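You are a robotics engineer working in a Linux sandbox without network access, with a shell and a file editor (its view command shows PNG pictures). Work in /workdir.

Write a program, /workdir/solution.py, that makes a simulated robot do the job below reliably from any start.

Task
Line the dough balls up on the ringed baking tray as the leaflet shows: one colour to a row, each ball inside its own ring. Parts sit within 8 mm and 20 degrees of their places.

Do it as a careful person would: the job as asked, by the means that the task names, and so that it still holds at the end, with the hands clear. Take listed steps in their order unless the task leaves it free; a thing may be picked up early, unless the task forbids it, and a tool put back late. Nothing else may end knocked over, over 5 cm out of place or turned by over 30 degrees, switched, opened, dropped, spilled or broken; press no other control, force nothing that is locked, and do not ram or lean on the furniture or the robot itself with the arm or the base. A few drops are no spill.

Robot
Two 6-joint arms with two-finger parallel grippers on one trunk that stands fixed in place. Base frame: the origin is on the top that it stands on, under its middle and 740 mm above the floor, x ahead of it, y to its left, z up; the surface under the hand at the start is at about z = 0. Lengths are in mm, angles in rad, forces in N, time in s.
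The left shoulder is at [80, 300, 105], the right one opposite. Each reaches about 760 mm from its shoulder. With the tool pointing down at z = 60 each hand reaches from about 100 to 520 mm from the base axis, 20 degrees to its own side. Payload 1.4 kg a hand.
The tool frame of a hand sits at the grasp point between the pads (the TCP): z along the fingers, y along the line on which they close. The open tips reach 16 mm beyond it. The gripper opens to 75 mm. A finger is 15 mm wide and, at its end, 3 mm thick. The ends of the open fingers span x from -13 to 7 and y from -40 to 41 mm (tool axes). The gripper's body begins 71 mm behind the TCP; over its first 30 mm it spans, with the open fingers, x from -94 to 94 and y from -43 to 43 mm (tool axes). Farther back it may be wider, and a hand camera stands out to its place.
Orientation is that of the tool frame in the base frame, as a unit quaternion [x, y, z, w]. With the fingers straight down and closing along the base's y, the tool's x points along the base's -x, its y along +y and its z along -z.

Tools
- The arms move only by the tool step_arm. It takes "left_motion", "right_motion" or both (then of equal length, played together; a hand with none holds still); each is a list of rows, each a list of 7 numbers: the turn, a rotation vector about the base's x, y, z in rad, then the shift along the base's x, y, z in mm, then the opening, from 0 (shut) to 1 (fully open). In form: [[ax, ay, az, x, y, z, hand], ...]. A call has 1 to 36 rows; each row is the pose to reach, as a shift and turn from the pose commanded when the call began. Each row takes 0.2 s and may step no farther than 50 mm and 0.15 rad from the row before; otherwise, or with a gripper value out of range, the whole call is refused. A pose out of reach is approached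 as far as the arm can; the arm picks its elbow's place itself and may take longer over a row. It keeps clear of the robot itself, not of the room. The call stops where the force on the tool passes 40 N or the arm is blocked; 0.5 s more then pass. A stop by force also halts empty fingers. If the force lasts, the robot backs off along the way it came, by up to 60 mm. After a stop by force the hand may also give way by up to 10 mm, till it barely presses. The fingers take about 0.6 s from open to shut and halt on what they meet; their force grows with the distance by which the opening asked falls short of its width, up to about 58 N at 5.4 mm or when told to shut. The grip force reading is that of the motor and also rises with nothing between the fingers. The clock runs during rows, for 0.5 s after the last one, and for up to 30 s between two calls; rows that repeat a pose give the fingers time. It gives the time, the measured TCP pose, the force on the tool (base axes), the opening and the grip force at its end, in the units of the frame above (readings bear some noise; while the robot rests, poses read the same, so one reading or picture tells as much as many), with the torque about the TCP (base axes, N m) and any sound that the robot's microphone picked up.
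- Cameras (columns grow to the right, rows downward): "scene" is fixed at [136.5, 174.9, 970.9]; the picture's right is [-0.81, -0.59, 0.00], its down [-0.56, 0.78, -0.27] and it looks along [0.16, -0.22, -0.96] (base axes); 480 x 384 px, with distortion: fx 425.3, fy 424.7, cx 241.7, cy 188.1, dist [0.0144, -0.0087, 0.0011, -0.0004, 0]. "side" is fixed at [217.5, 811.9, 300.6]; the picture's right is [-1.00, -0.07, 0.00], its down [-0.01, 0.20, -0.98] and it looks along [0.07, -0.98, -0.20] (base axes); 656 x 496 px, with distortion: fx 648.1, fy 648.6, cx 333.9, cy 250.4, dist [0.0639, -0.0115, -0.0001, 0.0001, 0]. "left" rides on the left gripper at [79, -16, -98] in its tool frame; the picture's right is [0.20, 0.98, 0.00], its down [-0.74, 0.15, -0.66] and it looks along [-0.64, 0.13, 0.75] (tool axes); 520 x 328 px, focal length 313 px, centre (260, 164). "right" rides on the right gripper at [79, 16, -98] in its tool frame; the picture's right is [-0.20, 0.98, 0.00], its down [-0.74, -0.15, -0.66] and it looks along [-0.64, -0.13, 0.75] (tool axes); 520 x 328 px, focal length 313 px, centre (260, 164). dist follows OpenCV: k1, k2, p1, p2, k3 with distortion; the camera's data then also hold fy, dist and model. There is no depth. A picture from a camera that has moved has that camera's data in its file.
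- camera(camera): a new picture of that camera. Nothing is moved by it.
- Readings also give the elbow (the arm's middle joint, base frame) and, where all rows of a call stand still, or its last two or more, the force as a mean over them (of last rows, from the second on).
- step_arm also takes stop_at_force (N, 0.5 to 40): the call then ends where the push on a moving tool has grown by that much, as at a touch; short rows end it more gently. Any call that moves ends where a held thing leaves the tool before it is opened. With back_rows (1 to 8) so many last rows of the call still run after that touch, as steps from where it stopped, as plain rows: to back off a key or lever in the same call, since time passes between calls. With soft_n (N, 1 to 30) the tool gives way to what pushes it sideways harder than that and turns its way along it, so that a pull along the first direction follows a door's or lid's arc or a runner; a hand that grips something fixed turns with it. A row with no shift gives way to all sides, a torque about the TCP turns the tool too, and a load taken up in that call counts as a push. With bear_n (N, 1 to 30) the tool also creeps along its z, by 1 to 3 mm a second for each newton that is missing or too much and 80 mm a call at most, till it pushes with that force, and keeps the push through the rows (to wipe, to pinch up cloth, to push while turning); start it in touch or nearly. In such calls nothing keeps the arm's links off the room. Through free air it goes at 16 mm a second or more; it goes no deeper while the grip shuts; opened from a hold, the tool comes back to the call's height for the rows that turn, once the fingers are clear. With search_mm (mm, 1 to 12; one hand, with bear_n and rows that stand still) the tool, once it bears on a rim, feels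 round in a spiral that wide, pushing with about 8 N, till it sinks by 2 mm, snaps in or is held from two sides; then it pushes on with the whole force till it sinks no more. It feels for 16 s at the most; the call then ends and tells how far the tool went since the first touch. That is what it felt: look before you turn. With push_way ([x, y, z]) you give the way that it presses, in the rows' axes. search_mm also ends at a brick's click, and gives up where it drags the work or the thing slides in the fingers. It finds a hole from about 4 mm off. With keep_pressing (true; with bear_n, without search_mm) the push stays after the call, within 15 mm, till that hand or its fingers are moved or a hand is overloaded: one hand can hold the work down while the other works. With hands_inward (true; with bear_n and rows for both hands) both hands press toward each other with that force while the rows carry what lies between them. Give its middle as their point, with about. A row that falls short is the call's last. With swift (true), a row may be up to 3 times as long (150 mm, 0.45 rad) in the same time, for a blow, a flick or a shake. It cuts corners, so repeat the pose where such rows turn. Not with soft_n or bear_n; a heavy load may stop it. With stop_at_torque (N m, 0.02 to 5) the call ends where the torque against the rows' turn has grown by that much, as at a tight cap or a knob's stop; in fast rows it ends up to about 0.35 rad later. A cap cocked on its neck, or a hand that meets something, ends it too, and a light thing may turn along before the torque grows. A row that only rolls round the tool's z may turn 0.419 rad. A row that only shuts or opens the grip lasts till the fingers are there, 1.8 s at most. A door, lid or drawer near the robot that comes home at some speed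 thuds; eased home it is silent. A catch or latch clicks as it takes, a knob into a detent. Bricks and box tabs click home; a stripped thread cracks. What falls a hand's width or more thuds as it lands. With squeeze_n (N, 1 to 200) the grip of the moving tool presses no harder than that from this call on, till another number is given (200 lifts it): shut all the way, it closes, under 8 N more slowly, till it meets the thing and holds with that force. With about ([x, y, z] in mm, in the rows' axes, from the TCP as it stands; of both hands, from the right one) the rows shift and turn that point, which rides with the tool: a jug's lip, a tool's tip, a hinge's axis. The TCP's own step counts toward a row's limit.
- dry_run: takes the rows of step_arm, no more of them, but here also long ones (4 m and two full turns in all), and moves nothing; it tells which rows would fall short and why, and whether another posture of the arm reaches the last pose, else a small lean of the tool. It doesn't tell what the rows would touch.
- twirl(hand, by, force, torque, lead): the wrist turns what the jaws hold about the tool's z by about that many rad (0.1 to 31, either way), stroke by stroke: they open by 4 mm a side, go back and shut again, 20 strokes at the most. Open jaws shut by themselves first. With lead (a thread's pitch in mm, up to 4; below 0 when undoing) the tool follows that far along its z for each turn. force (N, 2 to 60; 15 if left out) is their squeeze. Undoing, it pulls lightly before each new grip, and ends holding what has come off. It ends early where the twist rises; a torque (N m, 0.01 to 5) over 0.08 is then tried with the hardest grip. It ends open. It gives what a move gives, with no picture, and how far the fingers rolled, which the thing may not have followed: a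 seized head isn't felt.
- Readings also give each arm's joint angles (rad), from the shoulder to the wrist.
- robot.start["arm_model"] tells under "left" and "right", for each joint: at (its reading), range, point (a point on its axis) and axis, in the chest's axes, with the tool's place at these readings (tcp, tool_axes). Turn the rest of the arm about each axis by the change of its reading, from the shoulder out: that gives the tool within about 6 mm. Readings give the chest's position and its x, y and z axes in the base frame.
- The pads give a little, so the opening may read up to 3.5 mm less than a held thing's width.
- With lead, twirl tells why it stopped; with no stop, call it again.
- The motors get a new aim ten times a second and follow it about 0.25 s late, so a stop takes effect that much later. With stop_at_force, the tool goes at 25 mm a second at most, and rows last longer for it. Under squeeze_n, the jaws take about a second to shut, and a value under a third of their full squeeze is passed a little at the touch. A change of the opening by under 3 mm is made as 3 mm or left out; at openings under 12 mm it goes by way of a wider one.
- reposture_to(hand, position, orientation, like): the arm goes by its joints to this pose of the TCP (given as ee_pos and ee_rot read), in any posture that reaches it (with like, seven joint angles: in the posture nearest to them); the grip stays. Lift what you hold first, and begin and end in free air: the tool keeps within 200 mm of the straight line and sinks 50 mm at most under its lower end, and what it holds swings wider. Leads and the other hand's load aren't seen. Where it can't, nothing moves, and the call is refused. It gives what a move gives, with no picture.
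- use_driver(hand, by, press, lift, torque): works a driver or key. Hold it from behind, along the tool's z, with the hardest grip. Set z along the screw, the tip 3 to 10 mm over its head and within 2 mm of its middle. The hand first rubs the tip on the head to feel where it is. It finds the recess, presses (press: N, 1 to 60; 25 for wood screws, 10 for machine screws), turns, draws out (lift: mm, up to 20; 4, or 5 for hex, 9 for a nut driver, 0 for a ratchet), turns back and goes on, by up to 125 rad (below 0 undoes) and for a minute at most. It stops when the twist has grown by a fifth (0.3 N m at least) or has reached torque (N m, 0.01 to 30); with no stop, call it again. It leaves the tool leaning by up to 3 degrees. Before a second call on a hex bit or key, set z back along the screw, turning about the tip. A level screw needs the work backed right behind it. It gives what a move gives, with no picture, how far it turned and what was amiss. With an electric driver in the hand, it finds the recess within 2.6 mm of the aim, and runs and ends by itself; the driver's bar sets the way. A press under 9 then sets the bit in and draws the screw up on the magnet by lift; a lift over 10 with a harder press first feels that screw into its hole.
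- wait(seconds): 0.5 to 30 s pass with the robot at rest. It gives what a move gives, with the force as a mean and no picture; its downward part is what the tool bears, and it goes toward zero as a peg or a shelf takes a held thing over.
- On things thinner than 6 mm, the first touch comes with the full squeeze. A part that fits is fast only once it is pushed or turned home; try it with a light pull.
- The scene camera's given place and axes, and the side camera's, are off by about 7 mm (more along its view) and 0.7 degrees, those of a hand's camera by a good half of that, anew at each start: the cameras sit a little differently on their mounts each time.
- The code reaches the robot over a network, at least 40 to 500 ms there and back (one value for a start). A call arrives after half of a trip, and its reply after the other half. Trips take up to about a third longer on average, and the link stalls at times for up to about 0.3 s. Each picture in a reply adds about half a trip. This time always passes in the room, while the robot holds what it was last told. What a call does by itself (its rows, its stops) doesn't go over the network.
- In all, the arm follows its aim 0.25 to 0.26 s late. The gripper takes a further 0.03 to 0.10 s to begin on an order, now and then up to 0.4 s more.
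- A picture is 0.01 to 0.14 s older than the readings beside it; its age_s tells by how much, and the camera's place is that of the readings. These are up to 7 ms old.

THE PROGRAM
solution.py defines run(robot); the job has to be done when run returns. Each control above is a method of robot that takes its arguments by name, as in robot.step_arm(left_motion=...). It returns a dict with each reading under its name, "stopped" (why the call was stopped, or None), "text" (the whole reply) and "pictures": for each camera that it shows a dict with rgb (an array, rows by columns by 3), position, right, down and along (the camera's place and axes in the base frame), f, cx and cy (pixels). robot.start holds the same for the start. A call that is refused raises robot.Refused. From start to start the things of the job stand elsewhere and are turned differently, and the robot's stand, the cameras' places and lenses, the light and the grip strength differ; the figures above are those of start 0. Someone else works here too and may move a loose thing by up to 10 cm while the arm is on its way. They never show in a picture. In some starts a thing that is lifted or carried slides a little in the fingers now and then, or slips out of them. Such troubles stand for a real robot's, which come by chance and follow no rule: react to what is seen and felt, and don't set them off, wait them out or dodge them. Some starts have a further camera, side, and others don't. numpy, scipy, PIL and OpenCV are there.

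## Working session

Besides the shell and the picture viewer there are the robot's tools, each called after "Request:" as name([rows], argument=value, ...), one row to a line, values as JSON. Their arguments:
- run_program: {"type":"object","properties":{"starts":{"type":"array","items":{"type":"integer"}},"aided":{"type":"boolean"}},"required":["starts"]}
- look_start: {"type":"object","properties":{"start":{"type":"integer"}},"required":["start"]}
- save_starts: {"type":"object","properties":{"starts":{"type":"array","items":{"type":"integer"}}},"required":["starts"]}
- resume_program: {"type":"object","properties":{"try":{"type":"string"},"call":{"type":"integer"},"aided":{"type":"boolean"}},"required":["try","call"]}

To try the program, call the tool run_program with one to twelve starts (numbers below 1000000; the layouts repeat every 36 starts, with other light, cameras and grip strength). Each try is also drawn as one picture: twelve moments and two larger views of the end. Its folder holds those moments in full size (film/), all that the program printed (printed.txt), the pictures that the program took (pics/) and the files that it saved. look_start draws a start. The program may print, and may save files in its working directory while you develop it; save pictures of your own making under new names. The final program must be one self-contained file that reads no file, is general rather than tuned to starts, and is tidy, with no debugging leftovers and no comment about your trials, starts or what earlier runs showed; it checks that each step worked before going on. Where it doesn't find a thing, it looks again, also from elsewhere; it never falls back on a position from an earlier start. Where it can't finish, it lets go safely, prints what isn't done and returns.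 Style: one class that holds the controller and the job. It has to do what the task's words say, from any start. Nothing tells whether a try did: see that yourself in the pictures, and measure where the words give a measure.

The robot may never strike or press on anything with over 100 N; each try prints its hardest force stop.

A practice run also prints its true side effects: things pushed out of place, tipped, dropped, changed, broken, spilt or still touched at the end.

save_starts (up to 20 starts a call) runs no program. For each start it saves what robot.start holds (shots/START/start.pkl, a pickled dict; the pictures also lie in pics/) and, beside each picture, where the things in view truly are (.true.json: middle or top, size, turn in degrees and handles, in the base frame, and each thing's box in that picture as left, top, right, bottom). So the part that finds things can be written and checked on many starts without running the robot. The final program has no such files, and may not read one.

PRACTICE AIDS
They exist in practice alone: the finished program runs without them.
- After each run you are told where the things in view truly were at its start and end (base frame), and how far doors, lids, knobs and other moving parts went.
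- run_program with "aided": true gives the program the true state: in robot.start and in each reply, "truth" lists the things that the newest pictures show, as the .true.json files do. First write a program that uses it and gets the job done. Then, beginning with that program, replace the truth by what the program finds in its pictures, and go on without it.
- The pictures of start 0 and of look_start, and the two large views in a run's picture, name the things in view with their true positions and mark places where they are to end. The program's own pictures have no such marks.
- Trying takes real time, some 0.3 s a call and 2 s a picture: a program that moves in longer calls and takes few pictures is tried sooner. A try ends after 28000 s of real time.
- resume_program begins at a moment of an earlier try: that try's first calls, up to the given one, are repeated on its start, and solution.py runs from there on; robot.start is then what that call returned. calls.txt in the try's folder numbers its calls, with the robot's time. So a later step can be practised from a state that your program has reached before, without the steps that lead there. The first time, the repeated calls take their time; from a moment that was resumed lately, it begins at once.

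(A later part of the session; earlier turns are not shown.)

```bash
cd /workdir; ls runs/021_start24 runs/021_start24/film; grep -c MOVE runs/021*/trace.txt; grep -h -E "SURVEY|TROUBLE|STOP|TEXT|MOUNT|REGISTER|NOFIT" runs/021*/trace.txt | cut -c1-220; sed -n 5,45p runs/021_start15/trace.txt | cut -c1-200
```

```text
runs/021_start24:
calls.txt
film
film.png
log.pkl
pics
printed.txt
solution.py
trace.txt

runs/021_start24/film:
00_0s.png
01_46s.png
02_94s.png
03_145s.png
04_227s.png
05_350s.png
06_537s.png
07_663s.png
08_807s.png
09_996s.png
10_1225s.png
11_1424s.png
runs/021_start15/trace.txt:15
runs/021_start24/trace.txt:41
runs/021_start8/trace.txt:21
   7.0 MOUNT left [2.5, -0.5, -1.8]
   7.0 MOUNT right [-1.4, 0.1, -1.1]
   7.0 SURVEY 15 empty [0, 1, 2, 3, 4, 5, 6, 7, 8, 9, 10, 11, 12, 13, 14] ('tray', [225.0, 515.0], -13, 'off', [223.6, 232.7, 285.4, 284.7, 355.5, 165.6, 347.9, 297.1, 356.1, 224.5, 164.5, 344.8, 173.6, 238.4, 181.5])
  17.7 REGISTER [19.8, 7.4, 0.0]
 510.6 SURVEY 15 empty [] ('tray', [223.0, 519.0], -13, 'off', [0.7, 0.2, 1.8, 1.3, 0.4, 1.8, 0.4, 0.5, 1.4, 1.0, 0.4, 0.7, 0.8, 1.1, 0.6])
   6.6 MOUNT left [-5.7, 3.4, 6.4]
   6.6 MOUNT right [-1.1, 0.2, 4.4]
   6.6 SURVEY 15 empty [0, 1, 2, 3, 4, 5, 6, 7, 8, 9, 10, 11, 12, 13, 14] ('tray', [338.0, 187.0], -22, 'off', [253.1, 275.3, 313.4, 303.0, 179.7, 240.6, 195.6, 390.7, 364.4, 367.7, 334.5, 218.7, 375.0, 179.8, 242.5])
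  15.8 REGISTER [-12.4, -5.1, 0.0]
  79.0 TROUBLE 67 the yellow ball does not come to rest over its place
 101.5 SURVEY 15 empty [0, 1, 2, 3, 4, 5, 6, 7, 8, 9, 10, 11, 12, 13, 14] ('tray', [338.0, 187.0], -22, 'off', [249.6, 310.4, 300.0, 272.6, 176.7, 192.8, 237.4, 364.8, 388.0, 361.5, 332.2, 177.0, 372.2, 239.7, 309.3])
 255.5 TEXT 202 dry_run left hand would fall short: row 11, 12, 13, 14, 15, 16, 17, 18, 19, 20, 21, 22, 23, 24, 25, 26 (row 11: the arm would meet the other arm; short by 14.0 mm and 0.052 rad; no clear posture reaches t
 255.5 TEXT 203 dry_run left hand would fall short: row 11, 12, 13, 14, 15, 16, 17, 18, 19, 20, 21, 22, 23, 24, 25, 26 (row 11: the arm would meet the other arm; short by 7.0 mm and 0.035 rad; no clear posture reaches th
 255.5 TEXT 204 dry_run left hand would fall short: row 11, 12, 13, 14, 15, 16, 17, 18, 19, 20, 21, 22, 23, 24, 25, 26 (row 11: the arm would meet the other arm; short by 40.0 mm and 0.157 rad; no clear posture reaches t
 255.5 TEXT 205 dry_run left hand would fall short: row 11, 12, 13, 14, 15, 16, 17, 18, 19, 20, 21, 22, 23, 24, 25, 26 (row 11: the arm would meet the other arm; short by 14.0 mm and 0.052 rad; no clear posture reaches t
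 255.5 TEXT 206 dry_run left hand would fall short: row 11, 12, 13, 14, 15, 16, 17, 18, 19, 20, 21, 22, 23, 24, 25, 26 (row 11: the arm would meet the other arm; short by 7.0 mm and 0.035 rad; no clear posture reaches th
 255.5 TEXT 207 dry_run left hand would fall short: row 11, 12, 13, 14, 15, 16, 17, 18, 19, 20, 21, 22, 23, 24, 25, 26 (row 11: the arm would meet the other arm; short by 28.0 mm and 0.105 rad; no clear posture reaches t
 255.5 TEXT 208 dry_run left hand would fall short: row 11, 12, 13, 14, 15, 16, 17, 18, 19, 20, 21, 22, 23, 24, 25, 26 (row 11: the arm would meet the other arm; short by 14.0 mm and 0.052 rad; no clear posture reaches t
 255.5 TEXT 209 dry_run left hand would fall short: row 11, 12, 13, 14, 15, 16, 17, 18, 19, 20, 21, 22, 23, 24, 25, 26 (row 11: the arm would meet the other arm; short by 40.0 mm and 0.157 rad; no clear posture reaches t
 255.5 TEXT 210 dry_run left hand would fall short: row 11, 12, 13, 14, 15, 16, 17, 18, 19, 20, 21, 22, 23, 24, 25, 26 (row 11: the arm would meet the other arm; short by 14.0 mm and 0.052 rad; no clear posture reaches t
 255.5 TEXT 211 dry_run left hand would fall short: row 11, 12, 13, 14, 15, 16, 17, 18, 19, 20, 21, 22, 23, 24, 25, 26 (row 11: the arm would meet the other arm; short by 7.0 mm and 0.035 rad; no clear posture reaches th
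 255.5 TEXT 212 dry_run left hand would fall short: row 11, 12, 13, 14, 15, 16, 17, 18, 19, 20, 21, 22, 23, 24, 25, 26 (row 11: the arm would meet the other arm; short by 40.0 mm and 0.157 rad; no clear posture reaches t
 255.5 TEXT 213 dry_run left hand would fall short: row 11, 12, 13, 14, 15, 16, 17, 18, 19, 20, 21, 22, 23, 24, 25, 26 (row 11: the arm would meet the other arm; short by 14.0 mm and 0.052 rad; no clear posture reaches t
 255.5 TEXT 214 dry_run left hand would fall short: row 11, 12, 13, 14, 15, 16, 17, 18, 19, 20, 21, 22, 23, 24, 25, 26 (row 11: the arm would meet the other arm; short by 14.0 mm and 0.052 rad; no clear posture reaches t
 255.5 TEXT 215 dry_run left hand would fall short: row 11, 12, 13, 14, 15, 16, 17, 18, 19, 20, 21, 22, 23, 24, 25, 26 (row 11: the arm would meet the other arm; short by 7.0 mm and 0.035 rad; no clear posture reaches th
 255.5 TEXT 216 dry_run left hand would fall short: row 11, 12, 13, 14, 15, 16, 17, 18, 19, 20, 21, 22, 23, 24, 25, 26 (row 11: the arm would meet the other arm; short by 28.0 mm and 0.105 rad; no clear posture reaches t
 255.5 TEXT 217 dry_run left hand would fall short: row 11, 12, 13, 14, 15, 16, 17, 18, 19, 20, 21, 22, 23, 24, 25, 26 (row 11: the arm would meet the other arm; short by 7.0 mm and 0.035 rad; no clear posture reaches th
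 255.5 TEXT 218 dry_run left hand would fall short: row 11, 12, 13, 14, 15, 16, 17, 18, 19, 20, 21, 22, 23, 24, 25, 26 (row 11: the arm would meet the other arm; short by 40.0 mm and 0.157 rad; no clear posture reaches t
 255.5 TEXT 219 dry_run left hand would fall short: row 11, 12, 13, 14, 15, 16, 17, 18, 19, 20, 21, 22, 23, 24, 25, 26 (row 11: the arm would meet the other arm; short by 7.0 mm and 0.035 rad; no clear posture reaches th
 255.5 TEXT 220 dry_run left hand would fall short: row 11, 12, 13, 14, 15, 16, 17, 18, 19, 20, 21, 22, 23, 24, 25, 26 (row 11: the arm would meet the other arm; short by 7.0 mm and 0.035 rad; no clear posture reaches th
 255.5 TEXT 221 dry_run left hand would fall short: row 11, 12, 13, 14, 15, 16, 17, 18, 19, 20, 21, 22, 23, 24, 25, 26 (row 11: the arm would meet the other arm; short by 7.0 mm and 0.035 rad; no clear posture reaches th
 255.5 TEXT 222 dry_run left hand would fall short: row 11, 12, 13, 14, 15, 16, 17, 18, 19, 20, 21, 22, 23, 24, 25, 26 (row 11: the arm would meet the other arm; short by 28.0 mm and 0.105 rad; no clear posture reaches t
 255.5 TEXT 223 dry_run left hand would fall short: row 11, 12, 13, 14, 15, 16, 17, 18, 19, 20, 21, 22, 23, 24, 25, 26 (row 11: the arm would meet the other arm; short by 7.0 mm and 0.035 rad; no clear posture reaches th
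 255.5 TEXT 224 dry_run left hand would fall short: row 11, 12, 13, 14, 15, 16, 17, 18, 19, 20, 21, 22, 23, 24, 25, 26 (row 11: the arm would meet the other arm; short by 40.0 mm and 0.157 rad; no clear posture reaches t
 255.5 TEXT 225 dry_run left hand would fall short: row 11, 12, 13, 14, 15, 16, 17, 18, 19, 20, 21, 22, 23, 24, 25, 26 (row 11: the arm would meet the other arm; short by 40.0 mm and 0.157 rad; no clear posture reaches t
 255.5 TEXT 226 dry_run left hand would fall short: row 11, 12, 13, 14, 15, 16, 17, 18, 19, 20, 21, 22, 23, 24, 25, 26 (row 11: the arm would meet the other arm; short by 14.0 mm and 0.052 rad; no clear posture reaches t
 255.5 TEXT 227 dry_run left hand would fall short: row 11, 12, 13, 14, 15, 16, 17, 18, 19, 20, 21, 22, 23, 24, 25, 26 (row 11: the arm would meet the other arm; short by 14.0 mm and 0.052 rad; no clear posture reaches t
 255.5 TEXT 228 dry_run left hand would fall short: row 11, 12, 13, 14, 15, 16, 17, 18, 19, 20, 21, 22, 23, 24, 25, 26 (row 11: the arm would meet the other arm; short by 7.0 mm and 0.035 rad; no clear posture reaches th
 255.5 TEXT 229 dry_run left hand would fall short: row 11, 12, 13, 14, 15, 16, 17, 18, 19, 20, 21, 22, 23, 24, 25, 26 (row 11: the arm would meet the other arm; short by 14.0 mm and 0.052 rad; no clear posture reaches t
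 255.5 TEXT 230 dry_run left hand would fall short: row 11, 12, 13, 14, 15, 16, 17, 18, 19, 20, 21, 22, 23, 24, 25, 26 (row 11: the arm would meet the other arm; short by 28.0 mm and 0.105 rad; no clear posture reaches t
 255.5 TEXT 231 dry_run left hand would fall short: row 11, 12, 13, 14, 15, 16, 17, 18, 19, 20, 21, 22, 23, 24, 25, 26 (row 11: the arm would meet the other arm; short by 7.0 mm and 0.035 rad; no clear posture reaches th
 255.5 TEXT 232 dry_run left hand would fall short: row 11, 12, 13, 14, 15, 16, 17, 18, 19, 20, 21, 22, 23, 24, 25, 26 (row 11: the arm would meet the other arm; short by 28.0 mm and 0.105 rad; no clear posture reaches t
 255.5 TEXT 233 dry_run left hand would fall short: row 11, 12, 13, 14, 15, 16, 17, 18, 19, 20, 21, 22, 23, 24, 25, 26 (row 11: the arm would meet the other arm; short by 14.0 mm and 0.052 rad; no clear posture reaches t
 255.5 TEXT 234 dry_run left hand would fall short: row 11, 12, 13, 14, 15, 16, 17, 18, 19, 20, 21, 22, 23, 24, 25, 26 (row 11: the arm would meet the other arm; short by 7.0 mm and 0.035 rad; no clear posture reaches th
 255.5 TEXT 235 dry_run left hand would fall short: row 11, 12, 13, 14, 15, 16, 17, 18, 19, 20, 21, 22, 23, 24, 25, 26 (row 11: the arm would meet the other arm; short by 28.0 mm and 0.105 rad; no clear posture reaches t
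 255.5 TEXT 236 dry_run left hand would fall short: row 11, 12, 13, 14, 15, 16, 17, 18, 19, 20, 21, 22, 23, 24, 25, 26 (row 11: the arm would meet the other arm; short by 28.0 mm and 0.105 rad; no clear posture reaches t
 255.5 TEXT 237 dry_run left hand would fall short: row 11, 12, 13, 14, 15, 16, 17, 18, 19, 20, 21, 22, 23, 24, 25, 26 (row 11: the arm would meet the other arm; short by 40.0 mm and 0.157 rad; no clear posture reaches t
 255.5 TEXT 238 dry_run left hand would fall short: row 11, 12, 13, 14, 15, 16, 17, 18, 19, 20, 21, 22, 23, 24, 25, 26 (row 11: the arm would meet the other arm; short by 7.0 mm and 0.035 rad; no clear posture reaches th
 255.5 TEXT 239 dry_run left hand would fall short: row 11, 12, 13, 14, 15, 16, 17, 18, 19, 20, 21, 22, 23, 24, 25, 26 (row 11: the arm would meet the other arm; short by 14.0 mm and 0.052 rad; no clear posture reaches t
 255.5 TEXT 240 dry_run left hand would fall short: row 11, 12, 13, 14, 15, 16, 17, 18, 19, 20, 21, 22, 23, 24, 25, 26 (row 11: the arm would meet the other arm; short by 7.0 mm and 0.035 rad; no clear posture reaches th
 255.5 TEXT 241 dry_run left hand would fall short: row 11, 12, 13, 14, 15, 16, 17, 18, 19, 20, 21, 22, 23, 24, 25, 26 (row 11: the arm would meet the other arm; short by 7.0 mm and 0.035 rad; no clear posture reaches th
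 617.8 TEXT 506 dry_run left hand would fall short: row 10, 11, 12, 13, 14, 15, 16, 17, 18, 19, 20, 21, 22, 23, 24, 25, 26 (row 10: the arm would meet the other arm; short by 27.0 mm and 0.105 rad; no clear posture reach
 617.8 TEXT 507 dry_run left hand would fall short: row 10, 11, 12, 13, 14, 15, 16, 17, 18, 19, 20, 21, 22, 23, 24, 25, 26 (row 10: the arm would meet the other arm; short by 27.0 mm and 0.105 rad; no clear posture reach
 617.8 TEXT 508 dry_run left hand would fall short: row 10, 11, 12, 13, 14, 15, 16, 17, 18, 19, 20, 21, 22, 23, 24, 25, 26 (row 10: the arm would meet the other arm; short by 27.0 mm and 0.105 rad; no clear posture reach
 617.8 TEXT 509 dry_run left hand would fall short: row 10, 11, 12, 13, 14, 15, 16, 17, 18, 19, 20, 21, 22, 23, 24, 25, 26 (row 10: the arm would meet the other arm; short by 27.0 mm and 0.105 rad; no clear posture reach
 617.8 TEXT 510 dry_run left hand would fall short: row 10, 11, 12, 13, 14, 15, 16, 17, 18, 19, 20, 21, 22, 23, 24, 25, 26 (row 10: the arm would meet the other arm; short by 18.0 mm and 0.07 rad; no clear posture reache
 617.8 TEXT 511 dry_run left hand would fall short: row 10, 11, 12, 13, 14, 15, 16, 17, 18, 19, 20, 21, 22, 23, 24, 25, 26 (row 10: the arm would meet the other arm; short by 18.0 mm and 0.07 rad; no clear posture reache
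 617.8 TEXT 512 dry_run left hand would fall short: row 10, 11, 12, 13, 14, 15, 16, 17, 18, 19, 20, 21, 22, 23, 24, 25, 26 (row 10: the arm would meet the other arm; short by 27.0 mm and 0.105 rad; no clear posture reach
 617.8 TEXT 513 dry_run left hand would fall short: row 10, 11, 12, 13, 14, 15, 16, 17, 18, 19, 20, 21, 22, 23, 24, 25, 26 (row 10: the arm would meet the other arm; short by 27.0 mm and 0.105 rad; no clear posture reach
 617.8 TEXT 514 dry_run left hand would fall short: row 10, 11, 12, 13, 14, 15, 16, 17, 18, 19, 20, 21, 22, 23, 24, 25, 26 (row 10: the arm would meet the other arm; short by 18.0 mm and 0.07 rad; no clear posture reache
 617.8 TEXT 515 dry_run left hand would fall short: row 10, 11, 12, 13, 14, 15, 16, 17, 18, 19, 20, 21, 22, 23, 24, 25, 26 (row 10: the arm would meet the other arm; short by 18.0 mm and 0.07 rad; no clear posture reache
 617.8 TEXT 516 dry_run left hand would fall short: row 10, 11, 12, 13, 14, 15, 16, 17, 18, 19, 20, 21, 22, 23, 24, 25, 26 (row 10: the arm would meet the other arm; short by 27.0 mm and 0.105 rad; no clear posture reach
 617.8 TEXT 517 dry_run left hand would fall short: row 10, 11, 12, 13, 14, 15, 16, 17, 18, 19, 20, 21, 22, 23, 24, 25, 26 (row 10: the arm would meet the other arm; short by 18.0 mm and 0.07 rad; no clear posture reache
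 617.8 TEXT 518 dry_run left hand would fall short: row 10, 11, 12, 13, 14, 15, 16, 17, 18, 19, 20, 21, 22, 23, 24, 25, 26 (row 10: the arm would meet the other arm; short by 27.0 mm and 0.105 rad; no clear posture reach
 617.8 TEXT 519 dry_run left hand would fall short: row 10, 11, 12, 13, 14, 15, 16, 17, 18, 19, 20, 21, 22, 23, 24, 25, 26 (row 10: the arm would meet the other arm; short by 27.0 mm and 0.105 rad; no clear posture reach
 617.8 TEXT 520 dry_run left hand would fall short: row 10, 11, 12, 13, 14, 15, 16, 17, 18, 19, 20, 21, 22, 23, 24, 25, 26 (row 10: the arm would meet the other arm; short by 27.0 mm and 0.105 rad; no clear posture reach
 617.8 TEXT 521 dry_run left hand would fall short: row 10, 11, 12, 13, 14, 15, 16, 17, 18, 19, 20, 21, 22, 23, 24, 25, 26 (row 10: the arm would meet the other arm; short by 18.0 mm and 0.07 rad; no clear posture reache
 617.8 TEXT 522 dry_run left hand would fall short: row 10, 11, 12, 13, 14, 15, 16, 17, 18, 19, 20, 21, 22, 23, 24, 25, 26 (row 10: the arm would meet the other arm; short by 18.0 mm and 0.07 rad; no clear posture reache
 617.8 TEXT 523 dry_run left hand would fall short: row 10, 11, 12, 13, 14, 15, 16, 17, 18, 19, 20, 21, 22, 23, 24, 25, 26 (row 10: the arm would meet the other arm; short by 27.0 mm and 0.105 rad; no clear posture reach
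 617.8 TEXT 524 dry_run left hand would fall short: row 10, 11, 12, 13, 14, 15, 16, 17, 18, 19, 20, 21, 22, 23, 24, 25, 26 (row 10: the arm would meet the other arm; short by 18.0 mm and 0.07 rad; no clear posture reache
 617.8 TEXT 525 dry_run left hand would fall short: row 10, 11, 12, 13, 14, 15, 16, 17, 18, 19, 20, 21, 22, 23, 24, 25, 26 (row 10: the arm would meet the other arm; short by 27.0 mm and 0.105 rad; no clear posture reach
 617.8 TEXT 526 dry_run left hand would fall short: row 10, 11, 12, 13, 14, 15, 16, 17, 18, 19, 20, 21, 22, 23, 24, 25, 26 (row 10: the arm would meet the other arm; short by 18.0 mm and 0.07 rad; no clear posture reache
 617.8 TEXT 527 dry_run left hand would fall short: row 10, 11, 12, 13, 14, 15, 16, 17, 18, 19, 20, 21, 22, 23, 24, 25, 26 (row 10: the arm would meet the other arm; short by 18.0 mm and 0.07 rad; no clear posture reache
< truncated lines 101-522 >
..., 22, 23, 24, 25, 26 (row 11: the arm would meet the other arm; short by 39.0 mm and 0.157 rad; no clear posture reaches t
 335.0 TEXT 394 dry_run left hand would fall short: row 11, 12, 13, 14, 15, 16, 17, 18, 19, 20, 21, 22, 23, 24, 25, 26 (row 11: the arm would meet the other arm; short by 39.0 mm and 0.157 rad; no clear posture reaches t
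 335.0 TEXT 395 dry_run left hand would fall short: row 11, 12, 13, 14, 15, 16, 17, 18, 19, 20, 21, 22, 23, 24, 25, 26 (row 11: the arm would meet the other arm; short by 39.0 mm and 0.157 rad; no clear posture reaches t
 335.0 TEXT 396 dry_run left hand would fall short: row 10, 11, 12, 13, 14, 15, 16, 17, 18, 19, 20, 21, 22, 23, 24, 25, 26 (row 10: the arm would meet the other arm; short by 18.0 mm and 0.07 rad; no clear posture reache
 335.0 TEXT 397 dry_run left hand would fall short: row 11, 12, 13, 14, 15, 16, 17, 18, 19, 20, 21, 22, 23, 24, 25, 26 (row 11: the arm would meet the other arm; short by 39.0 mm and 0.157 rad; no clear posture reaches t
 335.0 TEXT 398 dry_run left hand would fall short: row 11, 12, 13, 14, 15, 16, 17, 18, 19, 20, 21, 22, 23, 24, 25, 26 (row 11: the arm would meet the other arm; short by 39.0 mm and 0.157 rad; no clear posture reaches t
 335.0 TEXT 399 dry_run left hand would fall short: row 11, 12, 13, 14, 15, 16, 17, 18, 19, 20, 21, 22, 23, 24, 25, 26 (row 11: the arm would meet the other arm; short by 39.0 mm and 0.157 rad; no clear posture reaches t
 335.0 TEXT 400 dry_run left hand would fall short: row 11, 12, 13, 14, 15, 16, 17, 18, 19, 20, 21, 22, 23, 24, 25, 26 (row 11: the arm would meet the other arm; short by 39.0 mm and 0.157 rad; no clear posture reaches t
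 335.0 TEXT 401 dry_run left hand would fall short: row 11, 12, 13, 14, 15, 16, 17, 18, 19, 20, 21, 22, 23, 24, 25, 26 (row 11: the arm would meet the other arm; short by 39.0 mm and 0.157 rad; no clear posture reaches t
 372.9 TROUBLE 418 the rings are not where they were
 398.5 SURVEY 15 empty [3, 4, 8, 9, 10, 11, 12, 13, 14] ('tray', [231.0, 65.0], -13, 'off', [1.0, 0.8, 3.1, 0.9, 0.9, 354.6, 294.6, 365.7, 353.5, 167.7, 245.9, 189.0, 1.1, 1.5, 2.3])
 459.8 TEXT 475 dry_run right hand would fall short: row 22, 23, 24, 25, 26 (row 22: the arm would meet the other arm; short by 13.0 mm and 0.087 rad; no clear posture reaches the last pose from here; it does with the to
 459.8 TEXT 477 dry_run right hand would fall short: row 21, 22, 23, 24, 25, 26 (row 21: the arm would meet the other arm; short by 18.0 mm and 0.14 rad; no clear posture reaches the last pose from here; it does with the
 459.8 TEXT 479 dry_run right hand would fall short: row 21, 22, 23, 24, 25, 26 (row 21: the arm would meet the other arm; short by 13.0 mm and 0.087 rad; no clear posture reaches the last pose from here; it does with th
 459.8 TEXT 481 dry_run right hand would fall short: row 20, 21, 22, 23, 24, 25, 26 (row 20: the arm would meet the other arm; short by 11.0 mm and 0.087 rad; no clear posture reaches the last pose from here; it does wit
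 459.8 TEXT 483 dry_run right hand would fall short: row 20, 21, 22, 23, 24, 25, 26 (row 20: the arm would meet the other arm; short by 15.0 mm and 0.0 rad; no clear posture reaches the last pose from here; it does with 
 459.8 TEXT 485 dry_run right hand would fall short: row 20, 21, 22, 23, 24, 25, 26 (row 20: the arm would meet the other arm; short by 15.0 mm and 0.017 rad; no clear posture reaches the last pose from here; it does wit
 459.8 TEXT 487 dry_run right hand would fall short: row 20, 21, 22, 23, 24, 25, 26 (row 20: the arm would meet the other arm; short by 15.0 mm and 0.017 rad; no clear posture reaches the last pose from here; it does wit
 459.8 TEXT 489 dry_run right hand would fall short: row 20, 21, 22, 23, 24, 25, 26 (row 20: the arm would meet the other arm; short by 15.0 mm and 0.087 rad; no clear posture reaches the last pose from here; it does wit
 459.8 TEXT 491 dry_run right hand would fall short: row 20, 21, 22, 23, 24, 25, 26 (row 20: the arm would meet the other arm; short by 21.0 mm and 0.122 rad; no clear posture reaches the last pose from here; it does wit
 459.8 TEXT 493 dry_run right hand would fall short: row 20, 21, 22, 23, 24, 25, 26 (row 20: the arm would meet the other arm; short by 21.0 mm and 0.07 rad; no clear posture reaches the last pose from here; it does with
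 459.8 TEXT 495 dry_run right hand would fall short: row 19, 20, 21, 22, 23, 24, 25, 26 (row 19: the arm would meet the other arm; short by 3.0 mm and 0.0 rad; no clear posture reaches the last pose from here; it does wi
 459.8 TEXT 497 dry_run right hand would fall short: row 19, 20, 21, 22, 23, 24, 25, 26 (row 19: the arm would meet the other arm; short by 4.0 mm and 0.0 rad; no clear posture reaches the last pose from here; it does wi
 459.8 TEXT 499 dry_run right hand would fall short: row 20, 21, 22, 23, 24, 25, 26 (row 20: the arm would meet the other arm; short by 17.0 mm and 0.07 rad; no clear posture reaches the last pose from here; it does with
 459.8 TEXT 501 dry_run right hand would fall short: row 21, 22, 23, 24, 25, 26 (row 21: the arm would meet the other arm; short by 21.0 mm and 0.122 rad; no clear posture reaches the last pose from here; it does with th
 459.8 TEXT 503 dry_run right hand would fall short: row 19, 20, 21, 22, 23, 24, 25, 26 (row 19: the arm would meet the other arm; short by 4.0 mm and 0.0 rad; no clear posture reaches the last pose from here; it does wi
 459.8 TEXT 505 dry_run right hand would fall short: row 20, 21, 22, 23, 24, 25, 26 (row 20: the arm would meet the other arm; short by 10.0 mm and 0.052 rad; no clear posture reaches the last pose from here; it does wit
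 459.8 TEXT 507 dry_run right hand would fall short: row 21, 22, 23, 24, 25, 26 (row 21: the arm would meet the other arm; short by 24.0 mm and 0.0 rad; no clear posture reaches the last pose from here; it does with the 
 459.8 TEXT 509 dry_run right hand would fall short: row 20, 21, 22, 23, 24, 25, 26 (row 20: the arm would meet the other arm; short by 22.0 mm and 0.07 rad; no clear posture reaches the last pose from here; it does with
 459.8 TEXT 511 dry_run right hand would fall short: row 22, 23, 24, 25, 26 (row 22: the arm would meet the other arm; short by 14.0 mm and 0.105 rad; no clear posture reaches the last pose from here; it does with the to
 459.8 TEXT 513 dry_run right hand would fall short: row 21, 22, 23, 24, 25, 26 (row 21: the arm would meet the other arm; short by 17.0 mm and 0.122 rad; no clear posture reaches the last pose from here; it does with th
 459.8 TEXT 515 dry_run right hand would fall short: row 24, 25, 26 (row 24: the arm would meet the other arm; short by 26.0 mm and 0.244 rad; no clear posture reaches the last pose from here; it does with the tool turne
 459.8 TEXT 517 dry_run right hand would fall short: row 22, 23, 24, 25, 26 (row 22: the arm would meet the other arm; short by 21.0 mm and 0.157 rad; no clear posture reaches the last pose from here; it does with the to
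 459.8 TEXT 519 dry_run right hand would fall short: row 20, 21, 22, 23, 24, 25, 26 (row 20: the arm would meet the other arm; short by 14.0 mm and 0.14 rad; no clear posture reaches the last pose from here; it does with
 459.8 TEXT 521 dry_run right hand would fall short: row 19, 20, 21, 22, 23, 24, 25, 26 (row 19: the arm would meet the other arm; short by 6.0 mm and 0.035 rad; no clear posture reaches the last pose from here; it does 
 459.8 TEXT 523 dry_run right hand would fall short: row 20, 21, 22, 23, 24, 25, 26 (row 20: the arm would meet the other arm; short by 12.0 mm and 0.035 rad; no clear posture reaches the last pose from here; it does wit
 459.8 TEXT 525 dry_run right hand would fall short: row 21, 22, 23, 24, 25, 26 (row 21: the arm would meet the other arm; short by 23.0 mm and 0.035 rad; no clear posture reaches the last pose from here; it does with th
 459.8 TEXT 527 dry_run right hand would fall short: row 21, 22, 23, 24, 25, 26 (row 21: the arm would meet the other arm; short by 23.0 mm and 0.035 rad; no clear posture reaches the last pose from here; it does with th
 459.8 TEXT 529 dry_run right hand would fall short: row 20, 21, 22, 23, 24, 25, 26 (row 20: the arm would meet the other arm; short by 19.0 mm and 0.105 rad; no clear posture reaches the last pose from here; it does wit
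 459.8 TEXT 531 dry_run right hand would fall short: row 20, 21, 22, 23, 24, 25, 26 (row 20: the arm would meet the other arm; short by 15.0 mm and 0.07 rad; no clear posture reaches the last pose from here; it does with
 459.8 TEXT 533 dry_run right hand would fall short: row 21, 22, 23, 24, 25, 26 (row 21: the arm would meet the other arm; short by 13.0 mm and 0.07 rad; no clear posture reaches the last pose from here; it does with the
 504.5 TEXT 557 dry_run right hand would fall short: row 22, 23, 24, 25, 26 (row 22: the arm would meet the other arm; short by 4.0 mm and 0.035 rad; no clear posture reaches the last pose from here; it does with the too
 504.5 TEXT 559 dry_run right hand would fall short: row 17, 18, 19, 20, 21, 22, 23, 24, 25, 26 (row 17: the arm would meet the other arm; short by 4.0 mm and 0.035 rad; another posture of the arm reaches the last pose)
 504.5 TEXT 561 dry_run right hand would fall short: row 24, 25, 26 (row 24: the arm would meet the other arm; short by 13.0 mm and 0.087 rad; another posture of the arm reaches the last pose)
 504.5 TEXT 563 dry_run right hand would fall short: row 18, 19, 20, 21, 22, 23, 24, 25, 26 (row 18: the arm would meet the other arm; short by 14.0 mm and 0.14 rad; another posture of the arm reaches the last pose)
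 504.5 TEXT 565 dry_run right hand would fall short: row 17, 18, 19, 20, 21, 22, 23, 24, 25, 26 (row 17: the arm would meet the other arm; short by 7.0 mm and 0.035 rad; no clear posture reaches the last pose from here; 
 504.5 TEXT 567 dry_run right hand would fall short: row 18, 19, 20, 21, 22, 23, 24, 25, 26 (row 18: the arm would meet the other arm; short by 7.0 mm and 0.087 rad; another posture of the arm reaches the last pose)
 504.5 TEXT 569 dry_run right hand would fall short: row 18, 19, 20, 21, 22, 23, 24, 25, 26 (row 18: the arm would meet the other arm; short by 16.0 mm and 0.087 rad; another posture of the arm reaches the last pose)
 504.5 TEXT 571 dry_run right hand would fall short: row 18, 19, 20, 21, 22, 23, 24, 25, 26 (row 18: the arm would meet the other arm; short by 10.0 mm and 0.017 rad; no clear posture reaches the last pose from here; it 
 504.5 TEXT 573 dry_run right hand would fall short: row 19, 20, 21, 22, 23, 24, 25, 26 (row 19: the arm would meet the other arm; short by 10.0 mm and 0.0 rad; no clear posture reaches the last pose from here; it does w
 504.5 TEXT 575 dry_run right hand would fall short: row 24 (row 24: the arm would meet the other arm; short by 24.0 mm and 0.157 rad; another posture of the arm reaches the last pose)
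 504.5 TEXT 577 dry_run right hand would fall short: row 18, 19, 20, 21, 22, 23, 24, 25, 26 (row 18: the arm would meet the other arm; short by 10.0 mm and 0.07 rad; another posture of the arm reaches the last pose)
 504.5 TEXT 579 dry_run right hand would fall short: row 18, 19, 20, 21, 22, 23, 24, 25, 26 (row 18: the arm would meet the other arm; short by 17.0 mm and 0.052 rad; no clear posture reaches the last pose from here; it 
 749.9 SURVEY 15 empty [] ('tray', [232.0, 59.0], -13, 'off', [0.4, 1.0, 1.4, 1.0, 0.9, 0.6, 1.7, 1.1, 2.2, 1.9, 0.7, 0.6, 1.9, 1.5, 1.5])
  17.7 MOVE left yellow [269.4, 215.5] r 225.8 [0.0, 0.0] -> [188.1, 583.8] r 311.3 [0.0, 0.0] ring 1 cost 0.0
  21.5    miss 12 [-1.7, -3.7, -48.7] at [287.5, 224.0, 69.3] aim-read [1.7, -1.2, 0.7]
  24.4    ball raw-prior [-1.1, -0.8, 0.3] 1.00 tool [0.1, 0.4, 29.3]
  24.4    miss 14 [-1.9, 1.0, -21.8] at [286.8, 218.3, 42.6] aim-read [0.7, 0.8, -1.3]
  27.3    ball raw-prior [0.0, 1.1, 0.4] 0.98 tool [-2.1, 0.6, 7.0]
  29.5   width 16 28.5 29.1 N 0.2 z 20.2 F [-2.3, 1.0, 0.7] fix [17.1, 4.9, -1.8]
  31.1   width 16 36.5 37.0 N 0.1 z 19.6 F [0.5, 0.7, -0.5] fix [17.1, 4.9, -1.8]
  32.6   width 16 28.2 28.0 N 0.0 z 19.6 F [0.8, -0.5, 0.3] fix [17.1, 4.9, -1.8]
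  34.0   width 16 25.8 25.2 N 0.8 z 19.6 F [-0.2, -1.5, 0.3] fix [17.1, 4.9, -1.8]
  40.5    held [-2.1, 0.0, 7.0] -> [-2.1, 0.3, 5.1] raw [-1.9, 0.2, 4.8] 0.88
  40.5    ring [205.1, 594.8, 3.9] ypr [3.7, 0.5, 0.6] own 0.97 found 5.6 vis 4.0 score 3.8
  40.5    miss 23 [-0.9, 3.4, -47.6] at [204.8, 590.1, 69.4] aim-read [0.4, -1.4, 0.6]
  43.8    held [-2.1, 0.3, 5.1] -> [-2.1, 0.3, 5.1] raw [-1.8, 0.2, 4.6] 0.89
  43.8    ring [204.3, 595.9, 3.8] ypr [3.8, 0.5, 0.7] own 0.53 found 5.3 vis 3.0 score 0.0
  43.8    miss 25 [-0.8, 3.1, -14.0] at [203.9, 591.2, 35.8] aim-read [0.4, 0.9, -1.4]
  46.5    held [-2.1, 0.3, 5.1] -> [-2.1, 0.2, 5.2] raw [-1.6, 0.1, 4.5] 0.91
  46.5    ring [204.3, 595.8, 3.5] ypr [3.9, 0.5, 0.6] own 0.42 found 4.6 vis 2.8 score 0.0
  48.8   width 27 46.0 46.2 N 0.1 z 21.8 F [-1.1, -0.4, 0.4] fix [17.1, 4.9, -1.8]
  51.3    ball raw-prior [0.2, 0.4, 0.8] 1.00 tool [-4.5, 0.5, 50.2]
  51.3    ring [204.8, 595.3, 4.6] ypr [3.8, 0.5, 0.7] own 0.75 found 5.2 vis 3.9 score 0.0
  51.3   END True dev [-0.3, 0.7]
  51.3 MOVE left yellow [269.1, 152.7] r 255.8 [0.0, 0.0] -> [288.1, 561.3] r 346.9 [0.0, 0.0] ring 3 cost 0.0
  57.4    miss 34 [-3.0, 0.6, -48.9] at [286.8, 156.6, 69.6] aim-read [-0.6, 1.1, 0.4]
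  60.3    ball raw-prior [0.2, -0.1, -0.1] 0.98 tool [-3.6, -0.6, 29.2]
  60.3    miss 36 [1.0, -1.5, -21.7] at [283.1, 158.6, 42.5] aim-read [0.2, -0.3, -1.4]
  63.1    ball raw-prior [-0.1, 0.1, -0.1] 1.00 tool [-1.5, 0.8, 7.7]
  65.3   width 38 28.5 28.0 N 0.0 z 20.9 F [1.4, 0.2, 1.5] fix [16.3, 4.2, -1.9]
  66.7   width 38 25.8 25.2 N 1.1 z 20.2 F [2.6, -1.5, 1.3] fix [16.3, 4.2, -1.9]
  73.5    held [-1.5, 0.0, 7.7] -> [-1.5, 0.4, 5.7] raw [-2.9, 0.7, 7.5] 0.88
  73.5    ring [306.7, 572.4, 3.6] ypr [3.7, 0.1, 0.5] own 1.00 found 4.1 vis 3.0 score 3.1
  73.5    miss 43 [0.6, -1.0, -49.2] at [305.1, 572.7, 71.2] aim-read [-0.7, -0.0, -1.2]
  76.7    held [-1.5, 0.4, 5.7] -> [-1.5, 0.4, 5.8] raw [-3.0, 0.7, 7.8] 0.81
  76.7    ring [307.4, 572.3, 2.8] ypr [3.6, 0.1, 0.6] own 0.60 found 4.0 vis 3.3 score 0.0
  76.7    miss 45 [2.0, 0.4, -13.3] at [304.2, 571.4, 34.8] aim-read [0.9, 0.3, -2.0]
  79.4    held [-1.5, 0.4, 5.8] -> [-1.5, 0.3, 6.1] raw [-1.5, 0.3, 6.1] 0.84
  79.4    ring [307.7, 572.0, 2.9] ypr [3.5, 0.1, 0.6] own 0.42 found 3.7 vis 1.8 score 0.0
  81.8   width 47 46.0 46.2 N 0.1 z 20.1 F [-2.4, -2.4, 0.1] fix [16.3, 4.2, -1.9]
  84.3    ball raw-prior [-1.4, 0.7, 1.3] 0.97 tool [-3.4, 0.6, 51.5]
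  84.3    ring [306.1, 572.5, 4.0] ypr [3.7, 0.1, 0.5] own 0.78 found 3.8 vis 2.8 score 0.0
  84.3   END True dev [0.3, 0.2]
  84.3 MOVE left yellow [215.3, 218.2] r 175.5 [0.0, -15.0] -> [238.1, 572.5] r 325.6 [0.0, -15.0] ring 2 cost 0.1
```

View /workdir/runs/021_start24/film.png

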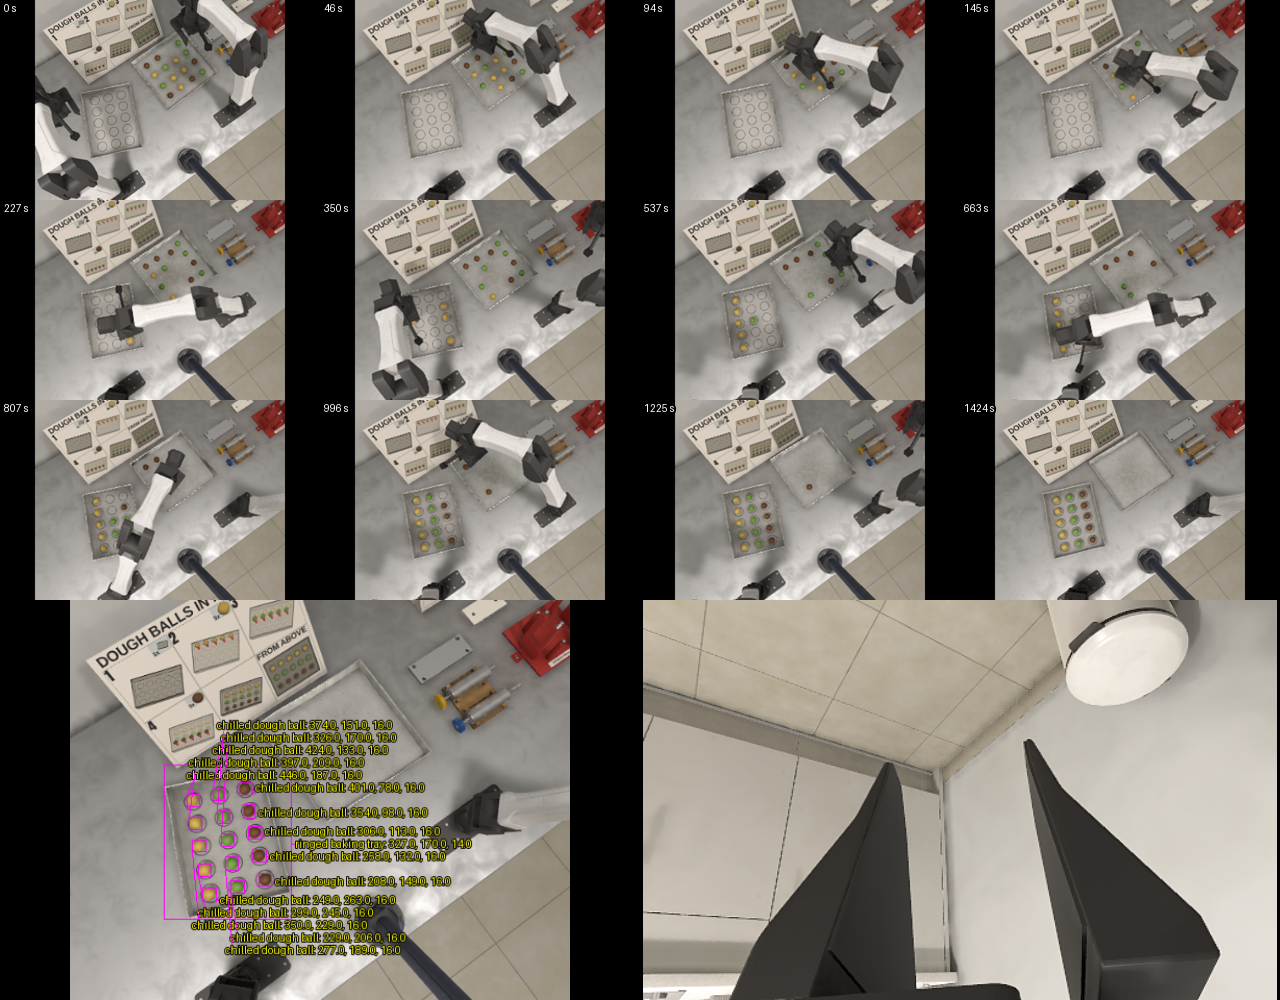

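```bash
cd /workdir; cat > dev/tr.sh <<'E'
#!/bin/bash
# summary of a run's trace
for d in /workdir/runs/$1*; do echo "== $(basename $d) moves $(grep -c MOVE $d/trace.txt) dry-short $(grep -c 'TEXT.*dry_run' $d/trace.txt) regrips $(grep -c 'width [0-9]* 36.5' $d/trace.txt) nofit $(grep -c NOFIT $d/trace.txt) worstdev $(grep 'END True' $d/trace.txt | python3 -c "
import sys,math
print(sorted(round(math.hypot(*eval(l[l.index('['):])),1) for l in sys.stdin)[-3:])")"
grep -h -E "TROUBLE|STOP|TEXT [0-9]* step" $d/trace.txt | cut -c1-150 | head -12; done
E
chmod +x dev/tr.sh; dev/tr.sh 021; grep -B26 "TROUBLE 67" runs/021_start24/trace.txt | cut -c1-150; grep -B7 "TROUBLE.*rings" runs/021_start24/trace.txt runs/021_start8/trace.txt -h | grep -v TEXT | cut -c1-170
```

```text
== 021_start15 moves 15 dry-short 0 regrips 1 nofit 0 worstdev [1.7, 2.1, 2.2]
== 021_start24 moves 41 dry-short 298 regrips 0 nofit 0 worstdev [5.2, 7.9, 8.6]
  79.0 TROUBLE 67 the yellow ball does not come to rest over its place
 740.1 TROUBLE 687 the rings are not where they were
== 021_start8 moves 21 dry-short 229 regrips 0 nofit 0 worstdev [1.8, 2.0, 2.4]
 372.9 TROUBLE 418 the rings are not where they were
  49.7    ball raw-prior [-2.4, 1.4, -0.1] 1.00 tool [-5.9, 0.4, 55.6]
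  49.7   END True dev [-2.4, 1.4]
  49.7 MOVE right yellow [342.3, -151.8] r 318.8 [0.0, 15.0] -> [268.6, -100.5] r 288.7 [0.0, 15.0] ring None cost 4.7
  52.7    miss 42 [-3.4, 1.9, -47.7] at [334.6, -159.8, 69.7] aim-read [2.3, 0.7, 0.3]
  55.0    ball raw-prior [0.6, -0.2, -0.4] 1.00 tool [-0.6, 0.3, 29.8]
  55.0    miss 44 [-1.4, 0.0, -22.3] at [333.4, -158.2, 43.8] aim-read [0.1, 1.0, -1.5]
  57.3    ball raw-prior [-0.0, -0.6, 0.8] 0.86 tool [-1.6, -0.8, 7.4]
  59.0   width 46 28.5 28.2 N 0.0 z 22.1 F [0.9, 0.5, 0.8] fix [-8.3, -6.4, -1.2]
  60.1   width 46 26.0 25.4 N 0.9 z 22.0 F [-2.5, -1.6, 0.3] fix [-8.3, -6.4, -1.2]
  64.3    held [-1.6, -0.0, 7.4] -> [-1.6, -0.4, 7.3] raw [-3.3, -0.7, 9.4] 0.70
  64.3    miss 51 [-0.5, 0.8, -51.0] at [262.1, -108.9, 71.0] aim-read [1.0, 1.2, -1.0]
  66.9    held [-1.6, -0.4, 7.3] -> [-1.6, -0.5, 6.8] raw [-3.0, -0.8, 8.6] 0.95
  66.9    miss 53 [0.6, -0.7, -12.8] at [261.0, -107.3, 32.3] aim-read [1.6, 0.4, -1.3]
  68.9    held [-1.6, -0.5, 6.8] -> [-1.6, -0.6, 4.8] raw [-3.0, -0.9, 6.6] 0.91
  68.9    miss 55 [0.9, 0.5, -3.2] at [260.4, -108.7, 20.7] aim-read [2.8, 1.1, -2.4]
  70.6    held [-1.6, -0.6, 4.8] -> [-1.6, -0.5, 4.6] raw [-3.1, -0.9, 6.5] 0.91
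  70.6    miss 57 [0.7, 1.1, -2.9] at [260.8, -109.0, 20.2] aim-read [3.1, 1.8, -4.4]
  72.3    held [-1.6, -0.5, 4.6] -> [-1.6, -0.6, 4.6] raw [-3.2, -0.9, 6.5] 0.88
  72.3    miss 59 [0.9, 1.0, -2.7] at [260.7, -108.8, 19.8] aim-read [3.7, 2.4, -6.2]
  74.0    held [-1.6, -0.6, 4.6] -> [-1.6, -0.6, 4.6] raw [-3.2, -0.9, 6.6] 0.88
  74.0    miss 61 [1.0, 0.6, -2.4] at [260.5, -108.6, 19.6] aim-read [4.6, 3.0, -8.0]
  75.6    held [-1.6, -0.6, 4.6] -> [-1.6, -0.5, 4.5] raw [-3.3, -0.9, 6.6] 0.89
  75.6    miss 63 [1.5, 0.7, -2.1] at [260.2, -108.4, 19.3] aim-read [5.7, 3.2, -9.5]
  77.3    held [-1.6, -0.5, 4.5] -> [-1.6, -0.6, 4.4] raw [-3.4, -0.9, 6.6] 0.88
  77.3    miss 65 [1.7, 0.6, -1.9] at [260.0, -108.6, 18.8] aim-read [7.0, 3.9, -10.6]
  79.0    held [-1.6, -0.6, 4.4] -> [-1.6, -0.6, 4.4] raw [-3.6, -1.0, 6.8] 0.84
  79.0 TROUBLE 67 the yellow ball does not come to rest over its place
 735.4    ring [395.4, 73.9, 0.4] ypr [0.1, 2.8, -1.4] own 0.82 found 6.6 vis 4.5 score 3.3
 735.4    miss 683 [-6.6, -4.9, -50.7] at [403.9, 78.2, 71.6] aim-read [1.3, -2.3, -1.6]
 738.2    held [-1.6, -0.4, 7.3] -> [-1.6, -0.4, 7.1] raw [-1.8, -0.4, 7.2] 0.92
 738.2    ring [397.0, 75.1, 0.9] ypr [0.0, 2.9, -1.2] own 0.23 found 4.2 vis 2.8 score 0.0
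 738.2    miss 685 [3.2, 4.9, -7.0] at [396.0, 69.8, 28.4] aim-read [2.5, 1.2, 2.9]
 740.1    held [-1.6, -0.4, 7.1] -> [-1.6, -0.4, 7.1] raw [-1.9, -0.4, 7.3] 0.88
 740.1    ring [397.2, 75.1, 0.1] ypr [0.1, 2.9, -1.4] own 0.12 found 4.2 vis 3.0 score 0.0
 740.1 TROUBLE 687 the rings are not where they were
--
 367.8    ring [346.8, 64.5, 6.8] ypr [1.5, -0.2, 2.2] own 1.00 found 8.0 vis 5.7 score 4.6
 367.8    miss 414 [2.4, 0.4, -45.1] at [346.8, 62.7, 70.8] aim-read [1.1, -2.4, -0.8]
 370.7    held [-1.6, -0.0, 6.0] -> [-1.6, -0.1, 6.0] raw [-2.3, -0.3, 7.0] 0.88
 370.7    ring [347.7, 63.1, 6.8] ypr [1.3, -0.2, 2.3] own 0.60 found 6.5 vis 3.8 score 0.0
 370.7    miss 416 [1.4, -0.0, -13.6] at [348.8, 61.4, 39.0] aim-read [1.6, -0.7, -2.1]
 372.9    held [-1.6, -0.1, 6.0] -> [-1.6, -0.1, 6.0] raw [-1.4, -0.0, 5.7] 0.81
 372.9    ring [347.3, 63.0, 6.5] ypr [1.3, -0.2, 2.3] own 0.05 found 5.6 vis 4.5 score 0.0
 372.9 TROUBLE 418 the rings are not where they were
```

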